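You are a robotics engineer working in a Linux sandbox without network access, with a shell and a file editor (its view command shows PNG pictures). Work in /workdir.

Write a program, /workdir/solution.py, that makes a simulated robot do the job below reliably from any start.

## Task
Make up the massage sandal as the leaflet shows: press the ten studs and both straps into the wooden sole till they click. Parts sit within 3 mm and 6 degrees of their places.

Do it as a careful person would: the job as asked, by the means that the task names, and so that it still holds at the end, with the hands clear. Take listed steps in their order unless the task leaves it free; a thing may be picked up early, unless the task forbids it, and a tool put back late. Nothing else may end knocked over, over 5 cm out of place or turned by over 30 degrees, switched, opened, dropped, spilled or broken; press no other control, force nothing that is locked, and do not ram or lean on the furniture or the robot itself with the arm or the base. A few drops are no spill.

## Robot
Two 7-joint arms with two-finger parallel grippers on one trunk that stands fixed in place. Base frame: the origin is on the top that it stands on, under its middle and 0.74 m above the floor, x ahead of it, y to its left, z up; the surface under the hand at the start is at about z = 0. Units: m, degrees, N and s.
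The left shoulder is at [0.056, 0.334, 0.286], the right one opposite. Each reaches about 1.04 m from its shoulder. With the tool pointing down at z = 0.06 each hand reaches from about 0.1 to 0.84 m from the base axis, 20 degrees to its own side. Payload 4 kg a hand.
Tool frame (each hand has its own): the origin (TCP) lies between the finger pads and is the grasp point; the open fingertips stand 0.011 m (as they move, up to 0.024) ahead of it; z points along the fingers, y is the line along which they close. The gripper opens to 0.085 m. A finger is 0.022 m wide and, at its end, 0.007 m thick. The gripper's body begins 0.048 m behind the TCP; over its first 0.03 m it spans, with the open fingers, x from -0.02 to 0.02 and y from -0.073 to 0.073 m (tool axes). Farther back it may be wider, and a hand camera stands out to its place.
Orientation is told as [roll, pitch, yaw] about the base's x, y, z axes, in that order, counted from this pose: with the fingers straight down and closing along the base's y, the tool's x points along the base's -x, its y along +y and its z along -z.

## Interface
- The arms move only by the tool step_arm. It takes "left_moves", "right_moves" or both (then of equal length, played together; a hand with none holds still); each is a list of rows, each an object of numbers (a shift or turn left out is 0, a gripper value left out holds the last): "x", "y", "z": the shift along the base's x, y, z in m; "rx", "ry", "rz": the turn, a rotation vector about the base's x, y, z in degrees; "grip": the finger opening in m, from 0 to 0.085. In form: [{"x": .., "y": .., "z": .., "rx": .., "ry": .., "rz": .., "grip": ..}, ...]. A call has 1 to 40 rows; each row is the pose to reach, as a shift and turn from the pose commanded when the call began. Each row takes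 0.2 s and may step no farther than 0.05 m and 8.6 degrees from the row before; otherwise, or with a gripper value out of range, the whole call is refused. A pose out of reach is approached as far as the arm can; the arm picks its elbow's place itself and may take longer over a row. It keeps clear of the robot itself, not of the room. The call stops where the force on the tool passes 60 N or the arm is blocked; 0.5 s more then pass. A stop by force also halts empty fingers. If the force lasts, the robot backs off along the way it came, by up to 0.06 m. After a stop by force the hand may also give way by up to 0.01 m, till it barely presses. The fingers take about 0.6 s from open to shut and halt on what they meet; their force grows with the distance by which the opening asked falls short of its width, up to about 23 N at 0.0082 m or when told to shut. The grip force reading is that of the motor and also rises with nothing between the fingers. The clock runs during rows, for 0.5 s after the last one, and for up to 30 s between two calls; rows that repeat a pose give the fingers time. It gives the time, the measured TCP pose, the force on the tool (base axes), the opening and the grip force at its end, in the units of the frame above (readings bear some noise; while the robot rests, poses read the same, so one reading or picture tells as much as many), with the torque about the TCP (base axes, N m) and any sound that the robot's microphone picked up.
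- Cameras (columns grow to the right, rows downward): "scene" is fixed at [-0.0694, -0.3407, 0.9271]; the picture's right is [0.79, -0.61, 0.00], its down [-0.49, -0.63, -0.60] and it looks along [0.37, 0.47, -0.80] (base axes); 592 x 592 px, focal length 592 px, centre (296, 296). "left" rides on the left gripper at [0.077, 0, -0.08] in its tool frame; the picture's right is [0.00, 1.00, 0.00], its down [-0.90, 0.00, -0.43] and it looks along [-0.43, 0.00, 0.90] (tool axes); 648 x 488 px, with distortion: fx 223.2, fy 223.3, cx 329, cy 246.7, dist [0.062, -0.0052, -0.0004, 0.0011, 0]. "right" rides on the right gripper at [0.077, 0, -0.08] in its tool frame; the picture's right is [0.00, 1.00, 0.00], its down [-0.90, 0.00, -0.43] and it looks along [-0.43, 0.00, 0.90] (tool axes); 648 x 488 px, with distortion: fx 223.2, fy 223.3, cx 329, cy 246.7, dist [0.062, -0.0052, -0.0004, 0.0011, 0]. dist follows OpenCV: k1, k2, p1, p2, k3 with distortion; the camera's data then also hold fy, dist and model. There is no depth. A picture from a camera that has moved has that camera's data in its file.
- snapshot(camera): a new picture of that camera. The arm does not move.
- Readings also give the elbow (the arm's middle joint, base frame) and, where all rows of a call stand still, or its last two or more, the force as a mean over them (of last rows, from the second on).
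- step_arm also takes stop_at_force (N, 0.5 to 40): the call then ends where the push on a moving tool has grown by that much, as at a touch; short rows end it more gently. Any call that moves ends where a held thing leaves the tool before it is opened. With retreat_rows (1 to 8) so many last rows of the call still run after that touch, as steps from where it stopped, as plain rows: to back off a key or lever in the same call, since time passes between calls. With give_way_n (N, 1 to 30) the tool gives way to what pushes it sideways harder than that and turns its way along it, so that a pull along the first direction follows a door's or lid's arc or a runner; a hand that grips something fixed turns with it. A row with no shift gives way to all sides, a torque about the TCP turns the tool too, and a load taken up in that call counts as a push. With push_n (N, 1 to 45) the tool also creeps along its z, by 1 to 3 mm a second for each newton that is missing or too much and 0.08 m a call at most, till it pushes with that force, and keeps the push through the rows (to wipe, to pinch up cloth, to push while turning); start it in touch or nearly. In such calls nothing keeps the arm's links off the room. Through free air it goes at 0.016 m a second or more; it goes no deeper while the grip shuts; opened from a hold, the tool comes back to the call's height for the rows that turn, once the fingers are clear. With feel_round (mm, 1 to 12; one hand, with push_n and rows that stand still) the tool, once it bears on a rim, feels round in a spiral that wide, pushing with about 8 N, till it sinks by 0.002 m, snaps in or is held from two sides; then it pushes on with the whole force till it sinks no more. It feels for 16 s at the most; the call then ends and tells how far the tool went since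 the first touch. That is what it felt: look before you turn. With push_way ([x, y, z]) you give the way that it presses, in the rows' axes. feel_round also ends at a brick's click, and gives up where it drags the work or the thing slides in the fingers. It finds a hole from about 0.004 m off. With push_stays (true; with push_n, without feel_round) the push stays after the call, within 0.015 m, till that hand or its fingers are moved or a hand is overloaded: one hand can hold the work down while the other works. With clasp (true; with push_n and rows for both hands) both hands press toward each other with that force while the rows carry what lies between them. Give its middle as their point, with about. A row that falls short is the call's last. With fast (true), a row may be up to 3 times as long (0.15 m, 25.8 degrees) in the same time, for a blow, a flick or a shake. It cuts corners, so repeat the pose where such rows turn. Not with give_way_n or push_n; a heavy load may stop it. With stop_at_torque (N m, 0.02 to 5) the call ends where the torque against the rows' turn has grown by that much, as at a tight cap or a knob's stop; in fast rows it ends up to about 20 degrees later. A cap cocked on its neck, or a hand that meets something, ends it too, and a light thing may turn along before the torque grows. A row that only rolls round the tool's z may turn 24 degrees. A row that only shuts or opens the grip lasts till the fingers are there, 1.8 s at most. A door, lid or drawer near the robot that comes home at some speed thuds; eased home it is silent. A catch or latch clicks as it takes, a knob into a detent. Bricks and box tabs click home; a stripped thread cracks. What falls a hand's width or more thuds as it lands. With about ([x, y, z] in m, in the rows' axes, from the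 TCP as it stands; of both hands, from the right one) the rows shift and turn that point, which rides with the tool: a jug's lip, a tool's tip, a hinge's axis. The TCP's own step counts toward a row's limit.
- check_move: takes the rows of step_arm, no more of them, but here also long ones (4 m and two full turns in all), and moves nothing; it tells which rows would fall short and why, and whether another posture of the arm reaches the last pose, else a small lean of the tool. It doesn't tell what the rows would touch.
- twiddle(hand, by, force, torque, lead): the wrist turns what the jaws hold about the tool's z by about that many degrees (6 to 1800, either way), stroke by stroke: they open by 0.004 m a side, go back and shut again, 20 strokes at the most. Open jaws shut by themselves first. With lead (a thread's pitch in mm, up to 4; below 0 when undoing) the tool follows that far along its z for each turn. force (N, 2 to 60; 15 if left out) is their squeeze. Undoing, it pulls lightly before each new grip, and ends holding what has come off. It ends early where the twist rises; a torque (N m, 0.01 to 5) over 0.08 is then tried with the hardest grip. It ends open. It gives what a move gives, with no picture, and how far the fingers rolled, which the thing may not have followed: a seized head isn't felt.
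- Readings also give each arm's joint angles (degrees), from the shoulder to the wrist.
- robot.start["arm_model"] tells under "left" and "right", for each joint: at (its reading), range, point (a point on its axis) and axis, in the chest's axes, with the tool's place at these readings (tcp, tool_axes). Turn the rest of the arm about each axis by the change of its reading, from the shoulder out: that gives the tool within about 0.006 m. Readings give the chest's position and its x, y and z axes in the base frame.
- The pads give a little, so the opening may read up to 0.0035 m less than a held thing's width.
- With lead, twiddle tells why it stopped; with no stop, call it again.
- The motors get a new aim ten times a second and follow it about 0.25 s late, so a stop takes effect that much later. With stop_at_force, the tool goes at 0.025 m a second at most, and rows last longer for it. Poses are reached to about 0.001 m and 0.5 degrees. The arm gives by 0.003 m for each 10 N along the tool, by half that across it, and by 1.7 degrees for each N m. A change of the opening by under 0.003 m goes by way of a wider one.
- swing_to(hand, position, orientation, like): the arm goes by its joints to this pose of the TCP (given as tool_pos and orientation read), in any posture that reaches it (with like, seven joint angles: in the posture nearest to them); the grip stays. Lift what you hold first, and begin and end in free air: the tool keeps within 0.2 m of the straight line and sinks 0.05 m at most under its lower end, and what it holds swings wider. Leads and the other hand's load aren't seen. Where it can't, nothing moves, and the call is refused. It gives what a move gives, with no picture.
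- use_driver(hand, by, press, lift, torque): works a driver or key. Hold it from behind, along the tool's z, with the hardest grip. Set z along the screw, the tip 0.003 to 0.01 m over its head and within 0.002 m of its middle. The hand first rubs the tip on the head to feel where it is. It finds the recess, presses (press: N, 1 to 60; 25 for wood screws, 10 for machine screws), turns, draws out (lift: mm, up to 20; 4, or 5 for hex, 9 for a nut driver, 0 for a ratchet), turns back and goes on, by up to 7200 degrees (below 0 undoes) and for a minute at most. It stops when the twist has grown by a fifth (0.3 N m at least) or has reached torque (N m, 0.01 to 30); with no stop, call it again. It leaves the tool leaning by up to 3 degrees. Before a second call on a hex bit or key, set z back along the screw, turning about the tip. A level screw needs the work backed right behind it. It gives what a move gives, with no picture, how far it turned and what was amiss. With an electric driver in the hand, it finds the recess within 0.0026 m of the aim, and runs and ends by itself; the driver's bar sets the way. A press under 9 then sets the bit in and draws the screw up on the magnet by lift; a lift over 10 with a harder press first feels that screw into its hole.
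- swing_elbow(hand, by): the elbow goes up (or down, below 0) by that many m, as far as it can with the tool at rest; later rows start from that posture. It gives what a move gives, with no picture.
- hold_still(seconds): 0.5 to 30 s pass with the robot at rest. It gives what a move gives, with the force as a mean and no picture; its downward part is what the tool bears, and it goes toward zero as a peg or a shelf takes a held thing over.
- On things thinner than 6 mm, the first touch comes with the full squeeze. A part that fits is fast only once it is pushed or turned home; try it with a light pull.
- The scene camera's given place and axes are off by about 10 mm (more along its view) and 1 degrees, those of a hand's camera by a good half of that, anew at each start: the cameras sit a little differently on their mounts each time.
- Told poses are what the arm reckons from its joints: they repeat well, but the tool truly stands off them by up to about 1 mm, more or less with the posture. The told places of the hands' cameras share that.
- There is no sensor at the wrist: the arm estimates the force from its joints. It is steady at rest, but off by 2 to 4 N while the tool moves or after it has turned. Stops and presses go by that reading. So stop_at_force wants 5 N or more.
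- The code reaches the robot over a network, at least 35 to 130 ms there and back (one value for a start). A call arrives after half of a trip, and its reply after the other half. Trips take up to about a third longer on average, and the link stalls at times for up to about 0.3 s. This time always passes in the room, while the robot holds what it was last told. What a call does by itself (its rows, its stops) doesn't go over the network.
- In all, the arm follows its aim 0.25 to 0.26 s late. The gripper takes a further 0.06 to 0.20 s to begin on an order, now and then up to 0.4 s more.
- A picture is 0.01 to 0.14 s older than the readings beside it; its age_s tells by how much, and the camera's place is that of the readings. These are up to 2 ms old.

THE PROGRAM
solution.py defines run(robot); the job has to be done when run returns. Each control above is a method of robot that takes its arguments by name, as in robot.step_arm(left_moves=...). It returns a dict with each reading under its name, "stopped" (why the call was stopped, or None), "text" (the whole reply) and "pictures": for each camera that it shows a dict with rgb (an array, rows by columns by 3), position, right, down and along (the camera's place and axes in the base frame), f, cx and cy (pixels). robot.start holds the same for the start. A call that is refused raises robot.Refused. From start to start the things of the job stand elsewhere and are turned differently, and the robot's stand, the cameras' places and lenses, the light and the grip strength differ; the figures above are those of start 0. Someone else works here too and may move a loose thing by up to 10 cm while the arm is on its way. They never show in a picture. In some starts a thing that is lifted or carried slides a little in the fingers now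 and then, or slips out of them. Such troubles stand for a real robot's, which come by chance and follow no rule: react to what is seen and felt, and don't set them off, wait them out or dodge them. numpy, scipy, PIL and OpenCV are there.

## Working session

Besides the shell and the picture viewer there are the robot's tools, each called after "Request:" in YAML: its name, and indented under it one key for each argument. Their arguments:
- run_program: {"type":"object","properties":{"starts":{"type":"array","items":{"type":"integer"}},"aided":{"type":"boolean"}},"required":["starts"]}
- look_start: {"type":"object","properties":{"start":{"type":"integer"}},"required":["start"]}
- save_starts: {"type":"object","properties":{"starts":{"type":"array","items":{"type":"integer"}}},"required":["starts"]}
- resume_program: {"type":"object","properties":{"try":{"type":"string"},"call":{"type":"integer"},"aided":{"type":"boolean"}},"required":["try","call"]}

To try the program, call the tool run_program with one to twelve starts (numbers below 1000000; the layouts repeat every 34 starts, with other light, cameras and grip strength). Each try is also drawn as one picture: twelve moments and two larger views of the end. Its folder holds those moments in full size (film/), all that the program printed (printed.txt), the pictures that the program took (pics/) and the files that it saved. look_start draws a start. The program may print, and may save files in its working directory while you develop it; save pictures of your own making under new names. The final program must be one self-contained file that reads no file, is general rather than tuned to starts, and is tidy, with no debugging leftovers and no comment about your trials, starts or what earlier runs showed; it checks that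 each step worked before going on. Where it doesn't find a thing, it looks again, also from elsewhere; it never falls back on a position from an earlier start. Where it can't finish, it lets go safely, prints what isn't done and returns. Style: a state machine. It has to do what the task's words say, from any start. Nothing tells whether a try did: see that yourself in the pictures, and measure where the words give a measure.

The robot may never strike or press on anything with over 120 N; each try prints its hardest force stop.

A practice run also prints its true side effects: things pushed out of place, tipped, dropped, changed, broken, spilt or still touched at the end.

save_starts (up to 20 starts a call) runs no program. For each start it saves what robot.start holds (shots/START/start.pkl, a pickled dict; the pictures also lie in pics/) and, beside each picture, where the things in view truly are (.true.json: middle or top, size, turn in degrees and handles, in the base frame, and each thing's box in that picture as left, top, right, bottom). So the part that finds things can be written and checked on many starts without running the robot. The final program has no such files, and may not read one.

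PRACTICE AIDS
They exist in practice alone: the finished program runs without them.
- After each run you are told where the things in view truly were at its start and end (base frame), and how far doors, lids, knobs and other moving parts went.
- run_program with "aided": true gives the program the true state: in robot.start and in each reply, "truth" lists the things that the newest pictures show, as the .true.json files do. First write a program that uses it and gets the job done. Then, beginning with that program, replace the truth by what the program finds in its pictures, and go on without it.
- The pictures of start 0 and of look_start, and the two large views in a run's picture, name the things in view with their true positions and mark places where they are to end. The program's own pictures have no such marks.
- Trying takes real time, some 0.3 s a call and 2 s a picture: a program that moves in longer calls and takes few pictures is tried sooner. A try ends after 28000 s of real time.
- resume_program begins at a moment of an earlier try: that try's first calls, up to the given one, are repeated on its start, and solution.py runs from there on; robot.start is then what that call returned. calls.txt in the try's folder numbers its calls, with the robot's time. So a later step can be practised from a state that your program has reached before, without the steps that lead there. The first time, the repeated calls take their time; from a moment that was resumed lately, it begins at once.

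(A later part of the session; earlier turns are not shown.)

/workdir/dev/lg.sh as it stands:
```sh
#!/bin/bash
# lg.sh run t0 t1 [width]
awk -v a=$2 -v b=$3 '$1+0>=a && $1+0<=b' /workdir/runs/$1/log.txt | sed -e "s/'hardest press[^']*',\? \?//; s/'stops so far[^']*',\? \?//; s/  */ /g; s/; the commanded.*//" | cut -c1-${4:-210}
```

Request:
run_program:
  starts: [35,39,41,42,43,48,54,85,53]
  aided: true

```text
start 35: the program ran to its end; ended at 826 s after 390 calls; force stops 0; side effects: none; picture: runs/022_start35/film.png
truly, at the start (base frame, m): wooden sole middle [0.314, 0.165, 0.014], turned -91.0 degrees; red massage stud middle [0.132, 0.229, 0.012], turned -142.0 degrees; blue massage stud middle [0.195, 0.086, 0.012], turned 21.0 degrees; blue massage stud middle [0.419, -0.061, 0.019], turned -73.0 degrees; yellow massage stud middle [0.2, 0.405, 0.014], turned 116.0 degrees; yellow massage stud middle [0.464, -0.1, 0.014], turned 23.0 degrees; red massage stud middle [0.458, 0.266, 0.012], turned -90.0 degrees; blue massage stud middle [0.396, 0.201, 0.012], turned 93.0 degrees; yellow massage stud middle [0.436, 0.21, 0.014], turned 58.0 degrees; blue massage stud middle [0.421, 0.285, 0.012], turned 18.0 degrees; brown instep strap middle [0.299, 0.627, 0.035], turned 167.0 degrees; black toe strap middle [0.323, -0.153, 0.036], turned -90.0 degrees; sandal leaflet middle [0.608, 0.25, 0.133], turned -87.0 degrees; upturned shoe middle [0.478, -0.33, 0.08], turned -90.0 degrees; sandal parts board middle [0.323, -0.095, 0.009], turned -90.0 degrees; sandal parts board middle [0.323, 0.455, 0.009], turned -90.0 degrees
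truly, at the end (base frame, m): wooden sole middle [0.313, 0.166, 0.014], turned -91.0 degrees; red massage stud middle [0.314, 0.272, 0.03], turned -109.0 degrees; blue massage stud middle [0.33, 0.238, 0.03], turned 177.0 degrees; blue massage stud middle [0.296, 0.239, 0.03], turned -50.0 degrees; yellow massage stud middle [0.331, 0.059, 0.032], turned -174.0 degrees; red massage stud middle [0.332, 0.128, 0.03], turned -10.0 degrees; red massage stud middle [0.29, 0.129, 0.03], turned -32.0 degrees; blue massage stud middle [0.312, 0.097, 0.03], turned -145.0 degrees; yellow massage stud middle [0.308, 0.167, 0.032], turned 109.0 degrees; blue massage stud middle [0.297, 0.065, 0.03], turned 52.0 degrees; brown instep strap middle [0.308, 0.167, 0.053], turned 89.0 degrees; black toe strap middle [0.312, 0.097, 0.046], turned -91.0 degrees; cream tray middle [0.183, 0.935, 0.018], turned -90.0 degrees; sandal parts board middle [0.323, 0.455, 0.009], turned -90.0 degrees
419 PICK: the yellow part is not in the fingers as it should be
826 The sandal is made up.
rss 245 MB cpu 81

start 39: the program ran to its end; ended at 629 s after 293 calls; force stops 0; side effects: none; picture: runs/022_start39/film.png
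truly, at the start (base frame, m): wooden sole middle [0.343, 0.174, 0.014], turned -115.0 degrees; red massage stud middle [0.24, -0.235, 0.012], turned 149.0 degrees; blue massage stud middle [0.203, 0.055, 0.012], turned -91.0 degrees; blue massage stud middle [0.209, -0.123, 0.012], turned -61.0 degrees; yellow massage stud middle [0.427, 0.469, 0.014], turned -69.0 degrees; yellow massage stud middle [0.137, 0.1, 0.014], turned 103.0 degrees; red massage stud middle [0.469, 0.562, 0.012], turned -67.0 degrees; red massage stud middle [0.456, 0.387, 0.012], turned -139.0 degrees; blue massage stud middle [0.204, -0.026, 0.012], turned 85.0 degrees; yellow massage stud middle [0.443, -0.211, 0.014], turned -8.0 degrees; blue massage stud middle [0.317, 0.602, 0.012], turned 120.0 degrees; brown instep strap middle [0.178, 0.398, 0.035], turned -36.0 degrees; black toe strap middle [0.461, -0.128, 0.031], turned 81.0 degrees; sandal leaflet middle [0.593, 0.182, 0.133], turned -91.0 degrees; upturned shoe middle [0.478, -0.33, 0.08], turned -90.0 degrees; sandal parts board middle [0.323, -0.095, 0.009], turned -90.0 degrees
truly, at the end (base frame, m): wooden sole middle [0.342, 0.173, 0.014], turned -115.0 degrees; red massage stud middle [0.344, 0.13, 0.03], turned -111.0 degrees; blue massage stud middle [0.388, 0.231, 0.03], turned -180.0 degrees; blue massage stud middle [0.286, 0.087, 0.03], turned 143.0 degrees; yellow massage stud middle [0.338, 0.175, 0.032], turned -37.0 degrees; red massage stud middle [0.306, 0.148, 0.03], turned -110.0 degrees; red massage stud middle [0.387, 0.269, 0.03], turned 115.0 degrees; blue massage stud middle [0.314, 0.11, 0.03], turned -38.0 degrees; yellow massage stud middle [0.315, 0.068, 0.032], turned 24.0 degrees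; blue massage stud middle [0.357, 0.246, 0.03], turned 49.0 degrees; brown instep strap middle [0.338, 0.175, 0.053], turned -115.0 degrees; black toe strap middle [0.314, 0.11, 0.046], turned -115.0 degrees; cream tray middle [0.183, 0.935, 0.018], turned -90.0 degrees; sandal parts board middle [0.323, 0.455, 0.009], turned -90.0 degrees
629 The sandal is made up.
rss 214 MB cpu 52

start 41: the program ran to its end; ended at 754 s after 358 calls; force stops 0; side effects: none; picture: runs/022_start41/film.png
truly, at the start (base frame, m): wooden sole middle [0.363, 0.197, 0.014], turned -102.0 degrees; red massage stud middle [0.288, 0.018, 0.012], turned 2.0 degrees; blue massage stud middle [0.235, 0.32, 0.012], turned 120.0 degrees; blue massage stud middle [0.181, -0.087, 0.012], turned -26.0 degrees; yellow massage stud middle [0.166, 0.467, 0.014], turned -57.0 degrees; yellow massage stud middle [0.21, 0.042, 0.014], turned -103.0 degrees; red massage stud middle [0.221, 0.463, 0.012], turned -133.0 degrees; red massage stud middle [0.422, 0.548, 0.012], turned 8.0 degrees; blue massage stud middle [0.458, 0.011, 0.012], turned 107.0 degrees; yellow massage stud middle [0.285, -0.266, 0.014], turned 64.0 degrees; blue massage stud middle [0.251, 0.069, 0.012], turned 53.0 degrees; brown instep strap middle [0.169, 0.381, 0.035], turned 81.0 degrees; black toe strap middle [0.469, -0.167, 0.028], turned 29.0 degrees; sandal leaflet middle [0.601, 0.223, 0.133], turned -88.0 degrees; sandal parts board middle [0.323, -0.095, 0.009], turned -90.0 degrees; upturned shoe middle [0.478, -0.33, 0.08], turned -90.0 degrees
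truly, at the end (base frame, m): wooden sole middle [0.361, 0.197, 0.014], turned -102.0 degrees; red massage stud middle [0.332, 0.164, 0.03], turned 44.0 degrees; blue massage stud middle [0.391, 0.264, 0.03], turned 63.0 degrees; blue massage stud middle [0.348, 0.129, 0.03], turned -31.0 degrees; yellow massage stud middle [0.356, 0.198, 0.032], turned 166.0 degrees; yellow massage stud middle [0.359, 0.088, 0.032], turned -55.0 degrees; red massage stud middle [0.381, 0.301, 0.03], turned 130.0 degrees; red massage stud middle [0.373, 0.155, 0.03], turned -29.0 degrees; blue massage stud middle [0.327, 0.1, 0.03], turned 179.0 degrees; blue massage stud middle [0.358, 0.271, 0.03], turned 105.0 degrees; brown instep strap middle [0.356, 0.198, 0.053], turned 78.0 degrees; black toe strap middle [0.348, 0.129, 0.046], turned 78.0 degrees; cream tray middle [0.183, 0.935, 0.018], turned -90.0 degrees; sandal parts board middle [0.323, 0.455, 0.009], turned -90.0 degrees
461 INSPECT: the yellow part is not where it was seen
753 The sandal is made up.
rss 245 MB cpu 71

start 42: the program ran to its end; ended at 719 s after 303 calls; force stops 0; side effects: none; picture: runs/022_start42/film.png
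truly, at the start (base frame, m): wooden sole middle [0.318, 0.18, 0.014], turned -90.0 degrees; red massage stud middle [0.199, 0.221, 0.012], turned 168.0 degrees; blue massage stud middle [0.399, 0.295, 0.012], turned 41.0 degrees; blue massage stud middle [0.13, -0.041, 0.012], turned -9.0 degrees; yellow massage stud middle [0.44, 0.395, 0.014], turned 17.0 degrees; yellow massage stud middle [0.171, -0.225, 0.014], turned -17.0 degrees; red massage stud middle [0.171, 0.431, 0.012], turned 76.0 degrees; red massage stud middle [0.421, 0.2, 0.012], turned -73.0 degrees; blue massage stud middle [0.236, 0.173, 0.012], turned 85.0 degrees; yellow massage stud middle [0.193, 0.01, 0.014], turned -55.0 degrees; blue massage stud middle [0.461, 0.521, 0.012], turned 171.0 degrees; brown instep strap middle [0.173, 0.338, 0.035], turned -54.0 degrees; black toe strap middle [0.16, -0.117, 0.028], turned -153.0 degrees; sandal parts board middle [0.323, 0.455, 0.009], turned -90.0 degrees; sandal parts board middle [0.324, -0.089, 0.009], turned -96.0 degrees; sandal leaflet middle [0.597, 0.196, 0.133], turned -92.0 degrees
truly, at the end (base frame, m): wooden sole middle [0.317, 0.18, 0.014], turned -91.0 degrees; red massage stud middle [0.294, 0.142, 0.03], turned -8.0 degrees; blue massage stud middle [0.3, 0.252, 0.03], turned -138.0 degrees; yellow massage stud middle [0.312, 0.18, 0.032], turned -89.0 degrees; yellow massage stud middle [0.336, 0.073, 0.032], turned -8.0 degrees; red massage stud middle [0.317, 0.286, 0.03], turned -11.0 degrees; red massage stud middle [0.336, 0.142, 0.03], turned -41.0 degrees; blue massage stud middle [0.334, 0.252, 0.03], turned -120.0 degrees; yellow massage stud middle [0.312, 0.22, 0.032], turned -102.0 degrees; blue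 massage stud middle [0.302, 0.078, 0.03], turned 88.0 degrees; brown instep strap middle [0.312, 0.18, 0.053], turned -90.0 degrees; black toe strap middle [0.317, 0.111, 0.046], turned -90.0 degrees; sandal parts board middle [0.323, 0.455, 0.009], turned -90.0 degrees
718 The sandal is made up.
rss 214 MB cpu 57

start 43: the program ran to its end; ended at 998 s after 446 calls; force stops 0; side effects: none; picture: runs/022_start43/film.png
truly, at the start (base frame, m): wooden sole middle [0.318, 0.18, 0.014], turned -90.0 degrees; red massage stud middle [0.224, 0.085, 0.012], turned 83.0 degrees; blue massage stud middle [0.214, 0.511, 0.012], turned 124.0 degrees; blue massage stud middle [0.172, 0.247, 0.012], turned -80.0 degrees; yellow massage stud middle [0.409, 0.261, 0.014], turned -50.0 degrees; yellow massage stud middle [0.224, 0.21, 0.014], turned 48.0 degrees; red massage stud middle [0.424, 0.407, 0.02], turned 50.0 degrees; red massage stud middle [0.38, 0.6, 0.012], turned 118.0 degrees; blue massage stud middle [0.421, 0.178, 0.012], turned 119.0 degrees; yellow massage stud middle [0.188, -0.194, 0.014], turned 45.0 degrees; blue massage stud middle [0.453, 0.245, 0.012], turned -82.0 degrees; brown instep strap middle [0.146, 0.381, 0.035], turned 178.0 degrees; black toe strap middle [0.167, -0.109, 0.028], turned 131.0 degrees; sandal parts board middle [0.334, 0.458, 0.009], turned -94.0 degrees; sandal parts board middle [0.344, -0.077, 0.009], turned -85.0 degrees; sandal leaflet middle [0.603, 0.219, 0.133], turned -96.0 degrees
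truly, at the end (base frame, m): wooden sole middle [0.316, 0.18, 0.014], turned -89.0 degrees; red massage stud middle [0.314, 0.286, 0.03], turned 129.0 degrees; blue massage stud middle [0.317, 0.111, 0.03], turned 178.0 degrees; blue massage stud middle [0.331, 0.252, 0.03], turned -102.0 degrees; yellow massage stud middle [0.337, 0.073, 0.032], turned -50.0 degrees; red massage stud middle [0.294, 0.142, 0.03], turned 46.0 degrees; red massage stud middle [0.336, 0.142, 0.03], turned 99.0 degrees; blue massage stud middle [0.297, 0.252, 0.03], turned -17.0 degrees; yellow massage stud middle [0.311, 0.18, 0.032], turned -3.0 degrees; blue massage stud middle [0.303, 0.078, 0.03], turned -83.0 degrees; brown instep strap middle [0.311, 0.18, 0.053], turned 91.0 degrees; black toe strap middle [0.317, 0.111, 0.046], turned -89.0 degrees; cream tray middle [0.183, 0.935, 0.018], turned -90.0 degrees; sandal parts board middle [0.333, 0.458, 0.009], turned -94.0 degrees
618 CARRY: the left arm did not get through: stopped in row 10 (left hand): the held thing left the tool; the comm
799 SET_DOWN: the left arm did not get through: stopped in row 23 (left hand): the held thing left the tool; the c
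998 The sandal is made up.
rss 244 MB cpu 114

start 48: the program ran to its end; ended at 882 s after 393 calls; force stops 0; side effects: none; picture: runs/022_start48/film.png
truly, at the start (base frame, m): wooden sole middle [0.319, 0.147, 0.014], turned -87.0 degrees; blue massage stud middle [0.209, 0.05, 0.012], turned 179.0 degrees; blue massage stud middle [0.426, -0.154, 0.012], turned -50.0 degrees; yellow massage stud middle [0.222, 0.565, 0.014], turned 180.0 degrees; yellow massage stud middle [0.392, -0.022, 0.014], turned -94.0 degrees; red massage stud middle [0.202, 0.349, 0.012], turned 67.0 degrees; red massage stud middle [0.444, 0.338, 0.012], turned -4.0 degrees; blue massage stud middle [0.164, -0.02, 0.012], turned 25.0 degrees; yellow massage stud middle [0.225, -0.016, 0.014], turned -24.0 degrees; blue massage stud middle [0.46, 0.405, 0.012], turned -27.0 degrees; brown instep strap middle [0.323, 0.463, 0.043], turned -90.0 degrees; black toe strap middle [0.163, -0.188, 0.028], turned 26.0 degrees; sandal leaflet middle [0.582, 0.117, 0.133], turned -89.0 degrees; sandal parts board middle [0.323, -0.145, 0.009], turned -90.0 degrees; sandal parts board middle [0.323, 0.405, 0.009], turned -90.0 degrees; upturned shoe middle [0.478, -0.38, 0.08], turned -90.0 degrees
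truly, at the end (base frame, m): wooden sole middle [0.319, 0.148, 0.014], turned -88.0 degrees; red massage stud middle [0.34, 0.11, 0.03], turned -74.0 degrees; blue massage stud middle [0.332, 0.22, 0.03], turned -143.0 degrees; blue massage stud middle [0.309, 0.045, 0.03], turned 5.0 degrees; yellow massage stud middle [0.343, 0.041, 0.032], turned 171.0 degrees; yellow massage stud middle [0.314, 0.147, 0.032], turned 69.0 degrees; red massage stud middle [0.313, 0.253, 0.03], turned 39.0 degrees; red massage stud middle [0.298, 0.109, 0.03], turned -53.0 degrees; blue massage stud middle [0.298, 0.219, 0.03], turned 30.0 degrees; blue massage stud middle [0.323, 0.079, 0.03], turned 144.0 degrees; brown instep strap middle [0.314, 0.147, 0.053], turned -88.0 degrees; black toe strap middle [0.323, 0.079, 0.046], turned -88.0 degrees; cream tray middle [0.183, 0.885, 0.018], turned -90.0 degrees
222 APPROACH: the red part is no longer where it was
882 The sandal is made up.
rss 247 MB cpu 82

start 54: the program ran to its end; ended at 617 s after 293 calls; force stops 0; side effects: none; picture: runs/022_start54/film.png
truly, at the start (base frame, m): wooden sole middle [0.318, 0.18, 0.014], turned -90.0 degrees; red massage stud middle [0.448, -0.058, 0.012], turned 94.0 degrees; blue massage stud middle [0.391, 0.272, 0.012], turned -1.0 degrees; blue massage stud middle [0.191, -0.124, 0.012], turned 161.0 degrees; yellow massage stud middle [0.453, 0.332, 0.014], turned 130.0 degrees; yellow massage stud middle [0.455, 0.153, 0.014], turned 23.0 degrees; red massage stud middle [0.43, 0.291, 0.012], turned -179.0 degrees; red massage stud middle [0.401, 0.234, 0.012], turned 163.0 degrees; blue massage stud middle [0.312, -0.237, 0.012], turned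 128.0 degrees; yellow massage stud middle [0.236, 0.009, 0.014], turned -171.0 degrees; blue massage stud middle [0.233, 0.196, 0.012], turned 162.0 degrees; brown instep strap middle [0.203, 0.31, 0.035], turned -136.0 degrees; black toe strap middle [0.323, -0.153, 0.036], turned -90.0 degrees; sandal leaflet middle [0.609, 0.145, 0.133], turned -86.0 degrees; sandal parts board middle [0.354, 0.495, 0.009], turned -86.0 degrees; sandal parts board middle [0.323, -0.095, 0.009], turned -90.0 degrees
truly, at the end (base frame, m): wooden sole middle [0.316, 0.18, 0.014], turned -90.0 degrees; red massage stud middle [0.337, 0.142, 0.03], turned 151.0 degrees; blue massage stud middle [0.303, 0.077, 0.03], turned 61.0 degrees; blue massage stud middle [0.332, 0.252, 0.03], turned -129.0 degrees; yellow massage stud middle [0.311, 0.18, 0.032], turned 11.0 degrees; yellow massage stud middle [0.337, 0.073, 0.032], turned 85.0 degrees; red massage stud middle [0.295, 0.141, 0.03], turned 156.0 degrees; red massage stud middle [0.315, 0.286, 0.03], turned -153.0 degrees; yellow massage stud middle [0.311, 0.22, 0.032], turned 169.0 degrees; blue massage stud middle [0.298, 0.251, 0.03], turned 170.0 degrees; brown instep strap middle [0.311, 0.18, 0.053], turned -89.0 degrees; black toe strap middle [0.318, 0.111, 0.046], turned -90.0 degrees; sandal parts board middle [0.354, 0.495, 0.009], turned -86.0 degrees
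616 The sandal is made up.
rss 214 MB cpu 58

start 85: the program ran to its end; ended at 845 s after 386 calls; force stops 0; side effects: none; picture: runs/022_start85/film.png
truly, at the start (base frame, m): wooden sole middle [0.318, 0.18, 0.014], turned -90.0 degrees; red massage stud middle [0.129, 0.128, 0.012], turned -19.0 degrees; blue massage stud middle [0.479, 0.408, 0.012], turned -77.0 degrees; blue massage stud middle [0.233, 0.244, 0.012], turned 103.0 degrees; yellow massage stud middle [0.222, 0.378, 0.014], turned 32.0 degrees; yellow massage stud middle [0.399, 0.159, 0.014], turned -75.0 degrees; red massage stud middle [0.337, 0.607, 0.012], turned 87.0 degrees; red massage stud middle [0.222, 0.497, 0.012], turned -99.0 degrees; blue massage stud middle [0.423, -0.084, 0.02], turned 63.0 degrees; yellow massage stud middle [0.397, 0.215, 0.014], turned 158.0 degrees; blue massage stud middle [0.439, 0.173, 0.012], turned -7.0 degrees; brown instep strap middle [0.435, 0.29, 0.035], turned -24.0 degrees; black toe strap middle [0.336, -0.224, 0.013], turned 108.0 degrees; sandal parts board middle [0.323, 0.455, 0.009], turned -90.0 degrees; sandal leaflet middle [0.601, 0.14, 0.133], turned -91.0 degrees; sandal parts board middle [0.323, -0.095, 0.009], turned -102.0 degrees
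truly, at the end (base frame, m): wooden sole middle [0.319, 0.181, 0.014], turned -90.0 degrees; red massage stud middle [0.318, 0.287, 0.03], turned 15.0 degrees; blue massage stud middle [0.304, 0.079, 0.03], turned 32.0 degrees; blue massage stud middle [0.335, 0.253, 0.03], turned -33.0 degrees; yellow massage stud middle [0.314, 0.221, 0.032], turned -54.0 degrees; yellow massage stud middle [0.338, 0.074, 0.032], turned -123.0 degrees; red massage stud middle [0.339, 0.143, 0.03], turned 83.0 degrees; red massage stud middle [0.297, 0.143, 0.03], turned -114.0 degrees; blue massage stud middle [0.301, 0.253, 0.03], turned 153.0 degrees; yellow massage stud middle [0.314, 0.181, 0.032], turned 178.0 degrees; brown instep strap middle [0.314, 0.181, 0.053], turned 91.0 degrees; black toe strap middle [0.319, 0.112, 0.046], turned 89.0 degrees; cream tray middle [0.183, 0.935, 0.018], turned -90.0 degrees; sandal parts board middle [0.323, 0.455, 0.009], turned -90.0 degrees
552 PICK: the black part is not in the fingers as it should be
844 The sandal is made up.
rss 242 MB cpu 99

start 53: the program ran to its end; ended at 1233 s after 589 calls; force stops 0; side effects: none; picture: runs/022_start53/film.png
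truly, at the start (base frame, m): wooden sole middle [0.33, 0.171, 0.014], turned -93.0 degrees; red massage stud middle [0.19, 0.105, 0.012], turned 61.0 degrees; blue massage stud middle [0.206, 0.442, 0.012], turned -150.0 degrees; blue massage stud middle [0.203, -0.112, 0.012], turned 175.0 degrees; yellow massage stud middle [0.426, 0.356, 0.014], turned -10.0 degrees; yellow massage stud middle [0.422, 0.15, 0.014], turned -150.0 degrees; red massage stud middle [0.18, 0.6, 0.012], turned -63.0 degrees; red massage stud middle [0.168, 0.462, 0.012], turned -169.0 degrees; blue massage stud middle [0.443, -0.088, 0.012], turned -15.0 degrees; yellow massage stud middle [0.201, -0.05, 0.014], turned -80.0 degrees; blue massage stud middle [0.215, 0.24, 0.012], turned 29.0 degrees; brown instep strap middle [0.494, 0.424, 0.035], turned 160.0 degrees; black toe strap middle [0.374, -0.22, 0.028], turned 98.0 degrees; sandal parts board middle [0.323, 0.455, 0.009], turned -90.0 degrees; sandal parts board middle [0.323, -0.095, 0.009], turned -90.0 degrees; sandal leaflet middle [0.605, 0.145, 0.133], turned -90.0 degrees
truly, at the end (base frame, m): wooden sole middle [0.329, 0.172, 0.014], turned -92.0 degrees; red massage stud middle [0.306, 0.135, 0.03], turned 60.0 degrees; blue massage stud middle [0.328, 0.103, 0.03], turned -94.0 degrees; blue massage stud middle [0.314, 0.245, 0.03], turned -168.0 degrees; yellow massage stud middle [0.324, 0.172, 0.033], turned -58.0 degrees; yellow massage stud middle [0.345, 0.064, 0.032], turned -124.0 degrees; red massage stud middle [0.348, 0.133, 0.03], turned -72.0 degrees; red massage stud middle [0.332, 0.278, 0.03], turned 174.0 degrees; blue massage stud middle [0.311, 0.071, 0.03], turned 48.0 degrees;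 yellow massage stud middle [0.326, 0.212, 0.032], turned -7.0 degrees; blue massage stud middle [0.348, 0.243, 0.03], turned -33.0 degrees; brown instep strap middle [0.324, 0.172, 0.053], turned -93.0 degrees; black toe strap middle [0.328, 0.103, 0.046], turned -92.0 degrees; cream tray middle [0.183, 0.935, 0.018], turned -90.0 degrees; sandal parts board middle [0.323, 0.455, 0.009], turned -90.0 degrees
855 SET_DOWN: the black part is not in the fingers as it should be
961 PICK: the black part is not in the fingers as it should be
1232 The sandal is made up.
rss 242 MB cpu 123
```

```bash
cd /workdir; ls; wc -l src/*; python dev/dig.py 022
```

```text
dev
log.txt
pics
runs
shots
solution.py
src
start0
v
   33 src/a_head.py
  145 src/b_geom.py
  138 src/c_shapes.py
  252 src/d_arm.py
  198 src/e_view.py
  298 src/f_find.py
  240 src/g_plan.py
  406 src/h_job.py
 1710 total
--- 022_start35
  419.2 !!! PICK: the yellow part is not in the fingers as it should be
   red:l30 red:l30 red:l0 blu:r0 blu/t13:r0 blu/t2:l0 blu:l0 yel:l30 yel:r0 yel:l0 yel/t90:l110(w14,c29)> yel/t90:l43(w14,c12)> yel:l0 bla:r0 bro:l0
   held max [2.6 4. ] lik [(0.85, 'app'), (0.85, 'app'), (0.85, 'ins')]
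--- 022_start39
  473.4 felt [-0.0018, -0.0015, -0.0098]
  558.0 felt [0.004, -0.0018, -0.0045]
   red:l0 red:l0 red:l0 blu:l0 blu:l0 blu:l0 blu:l0 yel:l15 yel:l0 yel:r0 bla:r0 bro:l30
   held max [3.7 5. ] lik [(0.68, 'app'), (0.87, 'ins'), (0.89, 'app')]
--- 022_start41
  160.9 sole 24 None carry
  461.2 !!! INSPECT: the yellow part is not where it was seen
   red:l15 red:l0 red:l0 blu:l15 blu:r0 blu:r0 blu:r0 yel:l0 yel:l15 yel/t90:l43(w14,c13)> yel:l0 bla:r0 bro:l30
   held max [143.5  15. ] lik [(0.0, 'ins'), (0.76, 'app'), (0.84, 'app')]
--- 022_start42
   red:l30 red:r0 red:l0 blu:r0 blu:r0 blu:l0 blu:l0 yel:l0 yel:l0 yel:l0 bla:l0 bro:l30
   held max [1.5 1. ] lik [(0.88, 'app'), (0.89, 'app'), (0.89, 'app')]
--- 022_start43
  618.0 carry #278 F [-0.5, -2.1, 1.6] stopped in row 10 (left hand): the held thing left the tool
  618.0 !!! CARRY: the left arm did not get through: stopped in row 10 (left hand): the held thing left the tool; the commanded pose is now the measured
  799.5 set_down #355 F [-2.9, 1.3, -0.6] stopped in row 23 (left hand): the held thing left the tool
  799.5 !!! SET_DOWN: the left arm did not get through: stopped in row 23 (left hand): the held thing left the tool; the commanded pose is now the measu
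   red:l0 red:l0 red:l0 blu:r15 blu:l0 blu:l15 blu:l0 yel:r0 yel:l0 yel:l0 bla:l0 bro:l45 bro/t162:l135(w8,c29)> bro/t90:l45(w8,c11)> bro/t90:l50(w5,c18)> bro:l0
   held max [1.5 1. ] lik [(0.8, 'app'), (0.89, 'app'), (0.89, 'ins')]
--- 022_start48
  222.0 !!! APPROACH: the red part is no longer where it was
  502.9 felt [-0.0023, 0.0022, -0.0095]
  693.0 felt [-0.0003, -0.0029, -0.0095]
  815.0 felt [-0.0029, 0.0002, -0.0099]
   red:l30 red:l0 red:r30 red/t90:l90(w20,c34)> red/t90:l35(w20,c11)> red:l0 blu:l0 blu:l0 blu:l0 blu:r0 yel:r0 yel:r0 yel:l0 bla:l0 bro:l0
   held max [2.3 1. ] lik [(0.0, 'app'), (0.85, 'app'), (0.85, 'ins')]
--- 022_start53
  178.7 felt [-0.0026, 0.0007, -0.0096]
  496.7 insert #218 F [-1.7, 0.7, -0.1] stopped in row 1 (left hand): the held thing left the tool
  505.4 felt [0.0015, -0.0126, -0.0129]
  511.4 == press m77 8
  696.9 inspect #317 F [-6.7, -5.8, 2.8] 
  855.5 !!! SET_DOWN: the black part is not in the fingers as it should be
  856.5 recover #413 F [-3.2, -3.8, 1.0] stopped in row 1 (left hand): the held thing left the tool
  961.3 !!! PICK: the black part is not in the fingers as it should be
   red:l30 red:r0 red:l0 blu:r0 blu:l0 blu:l15 blu:r0 yel:l0 yel:l0 yel:l0 bla:l48(w5,c17)> bla/t90:l64(w5,c16)> bla/t90:l90(w5,c26)> bla/t90:l45(w8,c10)> bla/t90:l90(w5,c26)> bla/t90:l45(w8,c10)> bla/t90:l90(w5,c26)> bla/t90:l90(w5,c26)> bla/t90:l45(w8,c11)> bla:l0 bro:l0
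   held max [4.7 2. ] lik [(0.76, 'app'), (0.76, 'app'), (0.79, 'app')]
--- 022_start54
  29.7 survey #11 F [-9.2, -3.9, 2.0] 
  50.8 survey #20 F [8.1, 1.6, -5.2] 
  80.8 calibrate #36 F [8.1, 2.3, -4.5] 
  95.8 calibrate #40 F [7.2, 2.0, -5.1] 
  96.7 calibrate #41 F [7.6, 2.1, -5.9] 
  342.9 approach #155 F [8.0, 2.4, -5.7] 
   red:l0 red:l0 red:r0 blu:l0 blu:r0 blu:l0 blu:l0 yel:l0 yel:l0 yel:l0 bla:r0 bro:l30
   held max [1.6 1. ] lik [(0.84, 'ins'), (0.87, 'app'), (0.88, 'app')]
--- 022_start85
  552.4 !!! PICK: the black part is not in the fingers as it should be
   red:l15 red:l15 red:l0 blu:r0 blu:r0 blu:l0 blu:l0 yel:l30 yel:l0 yel:l0 bla/t90:l90(w5,c28)> bla/t90:l90(w5,c29)> bla/t90:l45(w8,c11)> bla:l0 bro:l0
   held max [2.6 5. ] lik [(0.75, 'app'), (0.76, 'app'), (0.78, 'app')]
```

```bash
cd /workdir; dev/lg.sh 022_start53 480 530 400; cat src/a_head.py src/b_geom.py src/c_shapes.py
```

```text
 484.4 #210 l 10 [425.8, 356.6, 86.2] err [0.9, 0.4, 0.5] 0.2 F [0.3, -0.4, 1.3] gap 27.1 j3 19 
 484.4 pic 63 left approach 
 484.4 likeness 0.81 1 
 484.4 part yellow [424.9, 356.9, 13.8] tilt 0 az 0 yaw 12 floor 0.0 TRUE d [1.1, -0.9, 0.3] -10.0 0
 484.4 == pick m72 8
 487.6 #212 l 4 [424.9, 356.9, 36.2] err [-0.0, -0.0, 0.8] 0.2 F [0.4, -0.5, -1.3] gap 27.1 j3 14 stop_a=10 
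 488.8 #213 l 1 [424.9, 356.9, 36.2] err [0.1, 0.1, 0.9] 0.2 F [0.5, -1.2, -0.7] gap 13.9 j3 14 
 490.4 #214 l 5 [424.9, 356.9, 86.2] err [0.6, 0.1, 0.6] 0.2 F [-0.6, 0.1, -0.2] gap 13.9 j3 20 
 490.4 == carry m73 8
 493.4 #215 l 12 [324.4, 172.3, 104.2] err [0.3, 0.0, 0.6] 0.2 F [1.9, 0.4, -1.3] gap 13.9 j3 8 
 493.4 pic 64 left carry 
 493.4 sole 64 ([329.6, 171.4], -93.0, 11, 5) TRUE d [-0.6, 0.6, 0.0] -92.0 0
 493.4 held, in tool axes [1.3, -0.0, 0.3] (-55.0, 0) yaw 102
 493.4 == insert m74 8
 495.9 #217 l 3 [324.7, 172.2, 69.2] err [0.6, 0.2, 0.6] 0.1 F [-1.9, 0.9, -0.1] gap 0.0 j3 7 stop_a=10 
 496.7 #218 l 2 [324.7, 172.2, 69.2] err [0.5, 0.3, 0.5] 0.1 F [-1.7, 0.7, -0.1] gap 0.0 j3 7 ['stopped in row 1 (left hand): the held thing left the tool
 505.4 #219 l 3 [325.2, 172.5, 69.7] err [3.2, -13.9, -17.8] 0.4 F [-2.1, -0.1, 1.2] gap 0.0 j3 6 push_n=15 feel_r=4 ['the left tool went since the first touch: [0.0015, -0.0126, -0.0129]', 'stopped in row 3 (left hand): it sank and bears again, or is held from two sides
 506.2 #220 l 1 [328.4, 158.6, 51.9] err [0.0, -0.1, 0.0] 0.0 F [-2.2, -0.2, 0.6] gap 0.0 j3 6 
 507.4 #221 l 3 [328.4, 158.6, 51.9] err [0.0, -0.1, -0.1] 0.0 F [-6.4, 2.9, 26.8] gap 0.0 j3 6 push_n=25 
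 508.1 #222 l 1 [328.4, 158.5, 51.8] err [-0.1, 0.0, 0.0] 0.1 F [-2.7, -0.8, 5.3] gap 0.0 j3 6 
 509.8 #223 l 1 [328.4, 158.5, 51.8] err [-0.2, 0.1, 0.4] 0.1 F [-2.4, 0.0, 0.8] gap 7.9 j3 6 
 511.4 #224 l 5 [328.5, 158.3, 101.8] err [-1.3, 0.9, -2.0] 0.0 F [-1.2, 0.4, -0.6] gap 7.9 j3 8 
 511.4 == confirm m75 8
 511.4 pic 65 left confirm 
 511.4 sole 65 ([329.7, 171.6], -93.0, 10, 5) TRUE d [-0.7, 0.4, 0.0] -92.0 0
 511.4 seated TRUE d [-2.7, 4.7, 5.2] -53.0 26
 511.4 == choose m76 8
 511.4 == press m77 8
 513.0 #226 l 1 [327.2, 159.2, 99.8] err [0.0, 0.0, 0.0] 0.1 F [-1.2, 0.4, -0.5] gap 0.0 j3 8 
 514.2 #227 l 3 [324.7, 172.3, 119.5] err [-0.3, 0.6, -0.0] 0.1 F [-2.2, -0.7, -0.8] gap 0.0 j3 8 
 514.2 pic 66 left press 
 514.2 sole 66 ([329.7, 171.8], -93.1, 10, 5) TRUE d [-0.7, 0.2, 0.0] -92.0 0
 516.7 #229 l 3 [324.7, 172.5, 84.5] err [0.2, 0.5, -0.1] 0.2 F [0.0, 1.6, 0.2] gap 0.0 j3 6 stop_a=10 
 519.1 #230 l 9 [324.7, 172.5, 69.5] err [0.2, 0.3, 1.7] 0.2 F [-1.0, 0.8, 6.4] gap 0.0 j3 6 stop_a=10 
 520.3 #231 l 3 [324.9, 172.8, 71.2] err [0.7, -0.8, -1.2] 0.1 F [-0.5, 0.7, 20.4] gap 0.0 j3 6 push_n=22 
 521.1 #232 l 1 [325.6, 172.0, 70.0] err [0.9, -0.5, 0.4] 0.2 F [0.2, -1.1, 11.7] gap 0.0 j3 6 
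 522.6 #233 l 5 [325.6, 171.8, 120.0] err [-0.2, 0.4, -3.0] 0.2 F [-0.3, -1.2, -0.1] gap 0.0 j3 7 
 522.6 == confirm m78 8
 522.6 pic 67 left confirm 
 522.6 sole 67 ([329.5, 171.8], -93.0, 11, 6) TRUE d [-0.5, 0.2, 0.0] -92.0 0
 522.6 seated TRUE d [-1.6, 1.4, 3.3] -59.0 1
 522.6 == choose m79 8
 522.6 == inspect m80 9
 524.4 #235 l 4 [286.2, 189.4, 83.7] err [-0.3, 0.3, -0.3] 0.1 F [0.6, 0.1, -0.6] gap 0.0 j3 3 
 524.4 pic 68 left inspect 
 524.4 route l [286.2, 189.4, 83.7] -> [381.7, 284.9, 83.7] [[382.0, 285.0, 134.0]] cpu 0.1
 528.9 #237 l 17 [381.7, 284.9, 83.8] err [-0.5, 0.4, -0.7] 0.1 F [-0.6, -1.1, 0.5] gap 0.0 j3 26 
 528.9 pic 69 left inspect 
 528.9 likeness 0.92 2 
 528.9 part yellow [421.7, 149.6, 13.8] tilt 0 az 0 yaw 1 floor 0.0 TRUE d [0.3, 0.4, 0.3] -150.0 0
 528.9 == make_plan m81 9
 528.9 plan left c0.5 w14/27 a0 lean 0>0 IN cpu 2.0
 528.9 == approach m82 9
"""Makes up the massage sandal: ten studs and two straps are pressed into the wooden sole."""
import re
import time
from collections import Counter, namedtuple
from contextlib import suppress
from enum import Enum, auto
from functools import cached_property, lru_cache
from heapq import heappop, heappush
from itertools import chain, islice, product

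import cv2
import numpy as np
from scipy import ndimage
from scipy.optimize import least_squares
from scipy.sparse.csgraph import dijkstra
from scipy.spatial import cKDTree
from scipy.spatial.transform import Rotation

MM = 0.001
UP = np.array([0.0, 0.0, 1.0])
FINGERS_DOWN = np.diag([-1.0, 1.0, -1.0])

SOLE_TOP = 28 * MM
LEAFLET_STEPS = [
    ("red", [(-106.3, -1.7)]), ("red", [(37.5, -21.5)]), ("red", [(37.3, 20.2)]),
    ("blue", [(-72.5, 15.6)]), ("blue", [(-72.2, -18.3)]), ("blue", [(68.3, 1.5)]), ("blue", [(101.3, -13.3)]),
    ("yellow", [(-40.4, -5.2)]), ("yellow", [(-0.5, -5.0)]), ("yellow", [(106.1, 20.7)]),
    ("black", [(68.6, -41.4), (68.1, 44.2)]), ("brown", [(-0.3, -40.8), (-0.7, 31.1)]),
]
HOLES = np.array([hole for _, holes in LEAFLET_STEPS for hole in holes]) * MM
HOLE_KINDS = np.array([kind for kind, holes in LEAFLET_STEPS for _ in holes])
HOLE_STEPS = np.array([step for step, (_, holes) in enumerate(LEAFLET_STEPS) for _ in holes])
PART_COUNTS = Counter(kind for kind, _ in LEAFLET_STEPS)


# ------------------------------------------------------------------------------------ geometry

def turn_x(degrees):
    c, s = np.cos(np.radians(degrees)), np.sin(np.radians(degrees))
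    return np.array([[1.0, 0, 0], [0, c, -s], [0, s, c]])


def turn_y(degrees):
    c, s = np.cos(np.radians(degrees)), np.sin(np.radians(degrees))
    return np.array([[c, 0, s], [0, 1.0, 0], [-s, 0, c]])


def turn_z(degrees):
    c, s = np.cos(np.radians(degrees)), np.sin(np.radians(degrees))
    return np.array([[c, -s, 0], [s, c, 0], [0, 0, 1.0]])


def wrap(degrees):
    return (degrees + 180) % 360 - 180


def heading(vector):
    return np.degrees(np.arctan2(vector[1], vector[0]))


def length(vectors):
    return np.sqrt(np.sum(np.square(vectors), axis=-1))


def angle_between(a, b):
    return np.degrees(np.arccos(np.clip(a @ b / length(a) / length(b), -1, 1)))


def facing(direction):
    """A turn that takes the z axis to the direction."""
    return turn_z(heading(direction)) @ turn_y(angle_between(direction, UP))


def at_height(points, z):
    points = np.reshape(points, (-1, 2))
    return np.c_[points, np.full(len(points), z)]


def grid(*axes):
    return np.stack(np.meshgrid(*axes, indexing="ij"), -1).reshape(-1, len(axes)).astype(float)


def ramp(values, zero, one):
    return np.clip((values - zero) / (one - zero), 0, 1)


class Pose:
    """A frame: its origin p and its axes, the columns of R."""

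    def __init__(self, p=(0, 0, 0), R=np.eye(3)):
        self.p, self.R = np.array(p, float), np.array(R, float)

    def __matmul__(self, other):
        return Pose(self.p + self.R @ other.p, self.R @ other.R)

    def inverse(self):
        return Pose(-self.R.T @ self.p, self.R.T)

    def apply(self, points):
        return np.asarray(points) @ self.R.T + self.p

    def local(self, points):
        return (np.asarray(points) - self.p) @ self.R

    def shifted(self, shift):
        return Pose(self.p + shift, self.R)

    def turned(self, degrees, about):
        """The pose after a turn, given as a rotation vector, about a point."""
        turn = Rotation.from_rotvec(degrees, degrees=True).as_matrix()
        return Pose(about + turn @ (self.p - about), turn @ self.R)

    def turn_to(self, other):
        """The rotation vector, in degrees about the base axes, that leads to the other pose."""
        return Rotation.from_matrix(other.R @ self.R.T).as_rotvec(degrees=True)

    def line_to(self, other, step=45 * MM, turn=8.0):
        """Evenly spaced poses on the straight way to the other pose."""
        shift, rotation = other.p - self.p, self.turn_to(other)
        count = int(max(1, np.ceil(length(shift) / step), np.ceil(length(rotation) / turn)))
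        return [self.turned(rotation * t, self.p).shifted(shift * t) for t in np.arange(1, count + 1) / count]


def flat_pose(x, y, yaw, z=0.0):
    return Pose((x, y, z), turn_z(yaw))


def pointing_down(position, yaw):
    return Pose(position, turn_z(yaw) @ FINGERS_DOWN)


class Solid:
    """A box whose edges along z may be rounded, as far as to make it a cylinder."""

    def __init__(self, pose, size, radius=0.0):
        self.pose, self.half, self.radius = pose, np.array(size, float) / 2, radius
        self.corners = pose.apply(grid([-1, 1], [-1, 1], [-1, 1]) * self.half)

    def placed(self, pose):
        return Solid(pose @ self.pose, 2 * self.half, self.radius)

    def grown(self, margin):
        return Solid(self.pose, 2 * (self.half + margin), self.radius)

    def distance(self, points):
        x, y, z = (np.abs(self.pose.local(points)) - self.half + [self.radius, self.radius, 0]).T
        side = np.hypot(np.maximum(x, 0), np.maximum(y, 0)) + np.minimum(np.maximum(x, y), 0) - self.radius
        return np.hypot(np.maximum(side, 0), np.maximum(z, 0)) + np.minimum(np.maximum(side, z), 0)

    def blocks(self, eye, points):
        """Whether the lines of sight from the eye to the points pass through the box."""
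        start = self.pose.local(eye)
        rays = self.pose.local(points) - start + 1e-12
        a, b = (-self.half - start) / rays, (self.half - start) / rays
        enter, leave = np.minimum(a, b).max(1), np.maximum(a, b).min(1)
        return (enter < leave) & (enter < 1) & (leave > 0)

    def surface(self, step):
        unit = grid(*(np.linspace(-1, 1, int(np.ceil(2 * half / step)) + 1) for half in self.half))
        points = unit[np.abs(unit).max(1) == 1] * self.half
        core = np.clip(points[:, :2], self.radius - self.half[:2], self.half[:2] - self.radius)
        outward = points[:, :2] - core
        points[:, :2] = core + outward * np.minimum(1, self.radius / (length(outward) + 1e-12))[:, None]
        return self.pose.apply(points)


def block(xs, ys, zs, radius=0):
    """A solid from its limits along the three axes, in millimetres."""
    limits = np.array([xs, ys, zs]) * MM
    return Solid(Pose(limits.mean(1)), np.ptp(limits, axis=1), radius * MM)


def column(radius, zs):
    return block((-radius, radius), (-radius, radius), zs, radius)


def placed(solids, pose):
    return [solid.placed(pose) for solid in solids]


# ------------------------------------------------------------------------------------ shapes

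PEG_LENGTH = 10 * MM
BOARD_TOP = 18 * MM
BOARD = block((-95, 95), (-90, 90), (0, 18), 8)
SOLE_SOLIDS = [block((-138, 20), (-42, 37), (0, 28), 39), block((-63, 111), (-50, 39), (0, 28), 44),
               block((-2, 127), (-45, 52), (0, 28), 48), block((50, 138), (-33, 49), (0, 28), 41)]
LEAFLET_FOOT = block((-210, 210), (-97, 97), (0, 4))
LEAFLET_FACE = Solid(Pose((0, -20 * MM, 133 * MM), turn_x(60)), np.array([420, 303, 4]) * MM)
LEAFLET_SOLIDS = [LEAFLET_FACE.grown(5 * MM), LEAFLET_FOOT, block((-210, 210), (-15, 97), (0, 130))]
SHOULDER_SOLIDS = [column(48, (0, 200)), column(80, (200, 340)), block((-65, 0), (-38, 38), (0, 100))]
MAST_SOLIDS = [column(53, (0, 80)), block((-90, 82), (-30, 40), (75, 105)), block((-200, 30), (-30, 35), (100, 900))]
UNSEEN_THINGS = [block((200, 800), (-500, 700), (0, 270)), block((660, 960), (-1200, 1400), (0, 1200))]
UNSEEN_PARTS = block((0, 800), (-500, 800), (0, 80))


def tip_reach(gap):
    """How far the fingertips stand ahead of the tool's origin at this opening."""
    return np.interp(gap / MM, [0, 26, 45, 65, 85], [24, 23.5, 22, 18, 11]) * MM


@lru_cache(maxsize=None)
def hand_shape(gap_mm):
    """The solids of the fingers, and points on the whole hand with the room that each is to be given."""
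    inner, tip = gap_mm / 2, tip_reach(gap_mm * MM) / MM
    pads, links = [], []
    for side in (-1, 1):
        pads.append(block((-11, 11), (side * inner, side * (inner + 7.5)), (tip - 38, tip)))
        pads.append(block((-9, 9), (side * (inner + 7.5), side * (inner + 13.5)), (tip - 38, tip - 6)))
        links.append(block((-14, 14), (side * inner, side * (inner + 31)), (tip - 55, tip - 38)))
    knuckle, widest = min(inner + 42, 74), 66 + inner / 5
    links += [block((-20, 20), (-knuckle, knuckle), (-50, tip - 55)), block((-20, 20), (-widest, widest), (-100, -50))]
    rest = [column(40, (-150, -100)), block((-55, -28), (-20, 20), (-120, -83)),
            block((38, 102), (-17, 17), (-122, -80)), block((35, 83), (-48, 48), (-172, -137))]
    fine = np.vstack([solid.surface(7.6 * MM) for solid in pads])
    coarse = np.vstack([solid.surface(14 * MM) for solid in links] + [solid.surface(18 * MM) for solid in rest])
    return pads + links, np.vstack([fine, coarse]), np.r_[np.zeros(len(fine)), np.full(len(coarse), 3 * MM)]


# A part's frame has its origin between the ends of its pegs and its z along them, toward the head or arch.
# "hulls" are the convex pieces of what is seen of it, "rests" the turns in which it can stay on a flat top.
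Shape = namedtuple("Shape", "is_stud width height span hulls solids rests")


def ring_points(profile, x=0.0):
    return np.array([turn_z(a) @ [radius, 0, z] + [x, 0, 0] for radius, z in profile for a in range(0, 360, 30)]) * MM


def stud_shape(radius, shoulder, height, tilts):
    dome = [(radius * np.cos(a), shoulder + (height - shoulder) * np.sin(a)) for a in np.radians([0, 30, 55, 80])]
    hulls = [ring_points([(radius, 10)] + dome), ring_points([(2.8, 0), (3.75, 1.5), (3.75, 10)])]
    solids = [column(radius, (10, height)), column(3.75, (0, 10))]
    return Shape(True, 2 * radius * MM, height * MM, 0.0, hulls, solids, [turn_y(tilt) for tilt in tilts])


def strap_shape(width, height, span):
    arch = [np.array([span / 2 * np.cos(a), 0, 16 + (height - 18) * np.sin(a)]) * MM for a in np.linspace(0, np.pi, 9)]
    solids = [Solid(Pose((a + b) / 2, turn_y(-heading((b - a)[::2]))), (length(b - a) + MM / 2, width * MM, 4 * MM))
              for a, b in zip(arch, arch[1:])]
    feet = (-span / 2, span / 2)
    solids += [block((x - 4.2, x + 4.2), (-width / 2, width / 2), (10, 15.5)) for x in feet]
    hulls = [solid.corners for solid in solids] + [ring_points([(2.5, 0), (2.75, 10)], x) for x in feet]
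    solids += [block((x - 2.75, x + 2.75), (-2.75, 2.75), (0, 10), 2.75) for x in feet]
    return Shape(False, width * MM, height * MM, span * MM, hulls, solids, [np.eye(3), turn_x(90), turn_x(180)])


SHAPES = {
    "red": stud_shape(10, 19.5, 24, (0, 55, 90, 180)),
    "blue": stud_shape(8, 20, 25, (0, 90, 180)),
    "yellow": stud_shape(7, 19, 27.5, (0, 90, 180)),
    "black": strap_shape(26, 55, 85.6),
    "brown": strap_shape(36, 70.5, 72),
}


class Part:
    """A stud or a strap at a pose."""

    def __init__(self, kind, pose):
        self.kind, self.pose, self.shape = kind, pose, SHAPES[kind]
        self.middle = pose.apply([0, 0, self.shape.height / 2])
        self.tilt = angle_between(pose.R[:, 2], UP)

    @classmethod
    def resting(cls, kind, spot, turn, floor=0.0):
        """The part so turned, with its middle over the spot and its lowest point at the floor's height."""
        free = cls(kind, Pose(R=turn))
        return cls(kind, Pose(np.r_[spot[:2] - free.middle[:2], floor - free.floor], turn))

    @property
    def outline(self):
        return self.pose.apply(np.vstack(self.shape.hulls))

    @property
    def floor(self):
        return self.outline[:, 2].min()

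    @property
    def solids(self):
        return placed(self.shape.solids, self.pose)


def seat_of(step, sole):
    """The pose of a step's part once it is pressed home."""
    holes = np.array(LEAFLET_STEPS[step][1]) * MM
    return sole @ flat_pose(*holes.mean(0), heading(holes[-1] - holes[0]), SOLE_TOP - PEG_LENGTH)


class Obstacles:
    """Solids on the bench, which answer how near a cloud of balls comes to each of them."""
    HORIZON = 45 * MM

    def __init__(self, solids):
        self.solids = solids
        self.lows = np.array([solid.corners.min(0) for solid in solids]) - self.HORIZON
        self.highs = np.array([solid.corners.max(0) for solid in solids]) + self.HORIZON

    def gaps(self, points, radii):
        """The least distance to what lies wholly below the balls, and to what rises beside them."""
        lows, highs = points - radii[:, None], points + radii[:, None]
        lowest = lows[:, 2].min()
        gaps = np.array([lowest, np.inf])
        for i in np.flatnonzero(np.all((lows.min(0) < self.highs) & (highs.max(0) > self.lows), axis=1)):
            near, beside = lows[:, 2] < self.highs[i, 2], int(self.highs[i, 2] - self.HORIZON > lowest)
            gaps[beside] = min(gaps[beside], (self.solids[i].distance(points[near]) - radii[near]).min())
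        return gaps

    def distance(self, points):
        return np.min([solid.distance(points) for solid in self.solids], axis=0)

    def hide(self, eye, points):
        hidden = np.zeros(len(points), bool)
        low, high = np.minimum(eye, points.min(0)), np.maximum(eye, points.max(0))
        for i in np.flatnonzero(np.all((low < self.highs) & (high > self.lows), axis=1)):
            hidden |= self.solids[i].blocks(eye, points)
        return hidden
```

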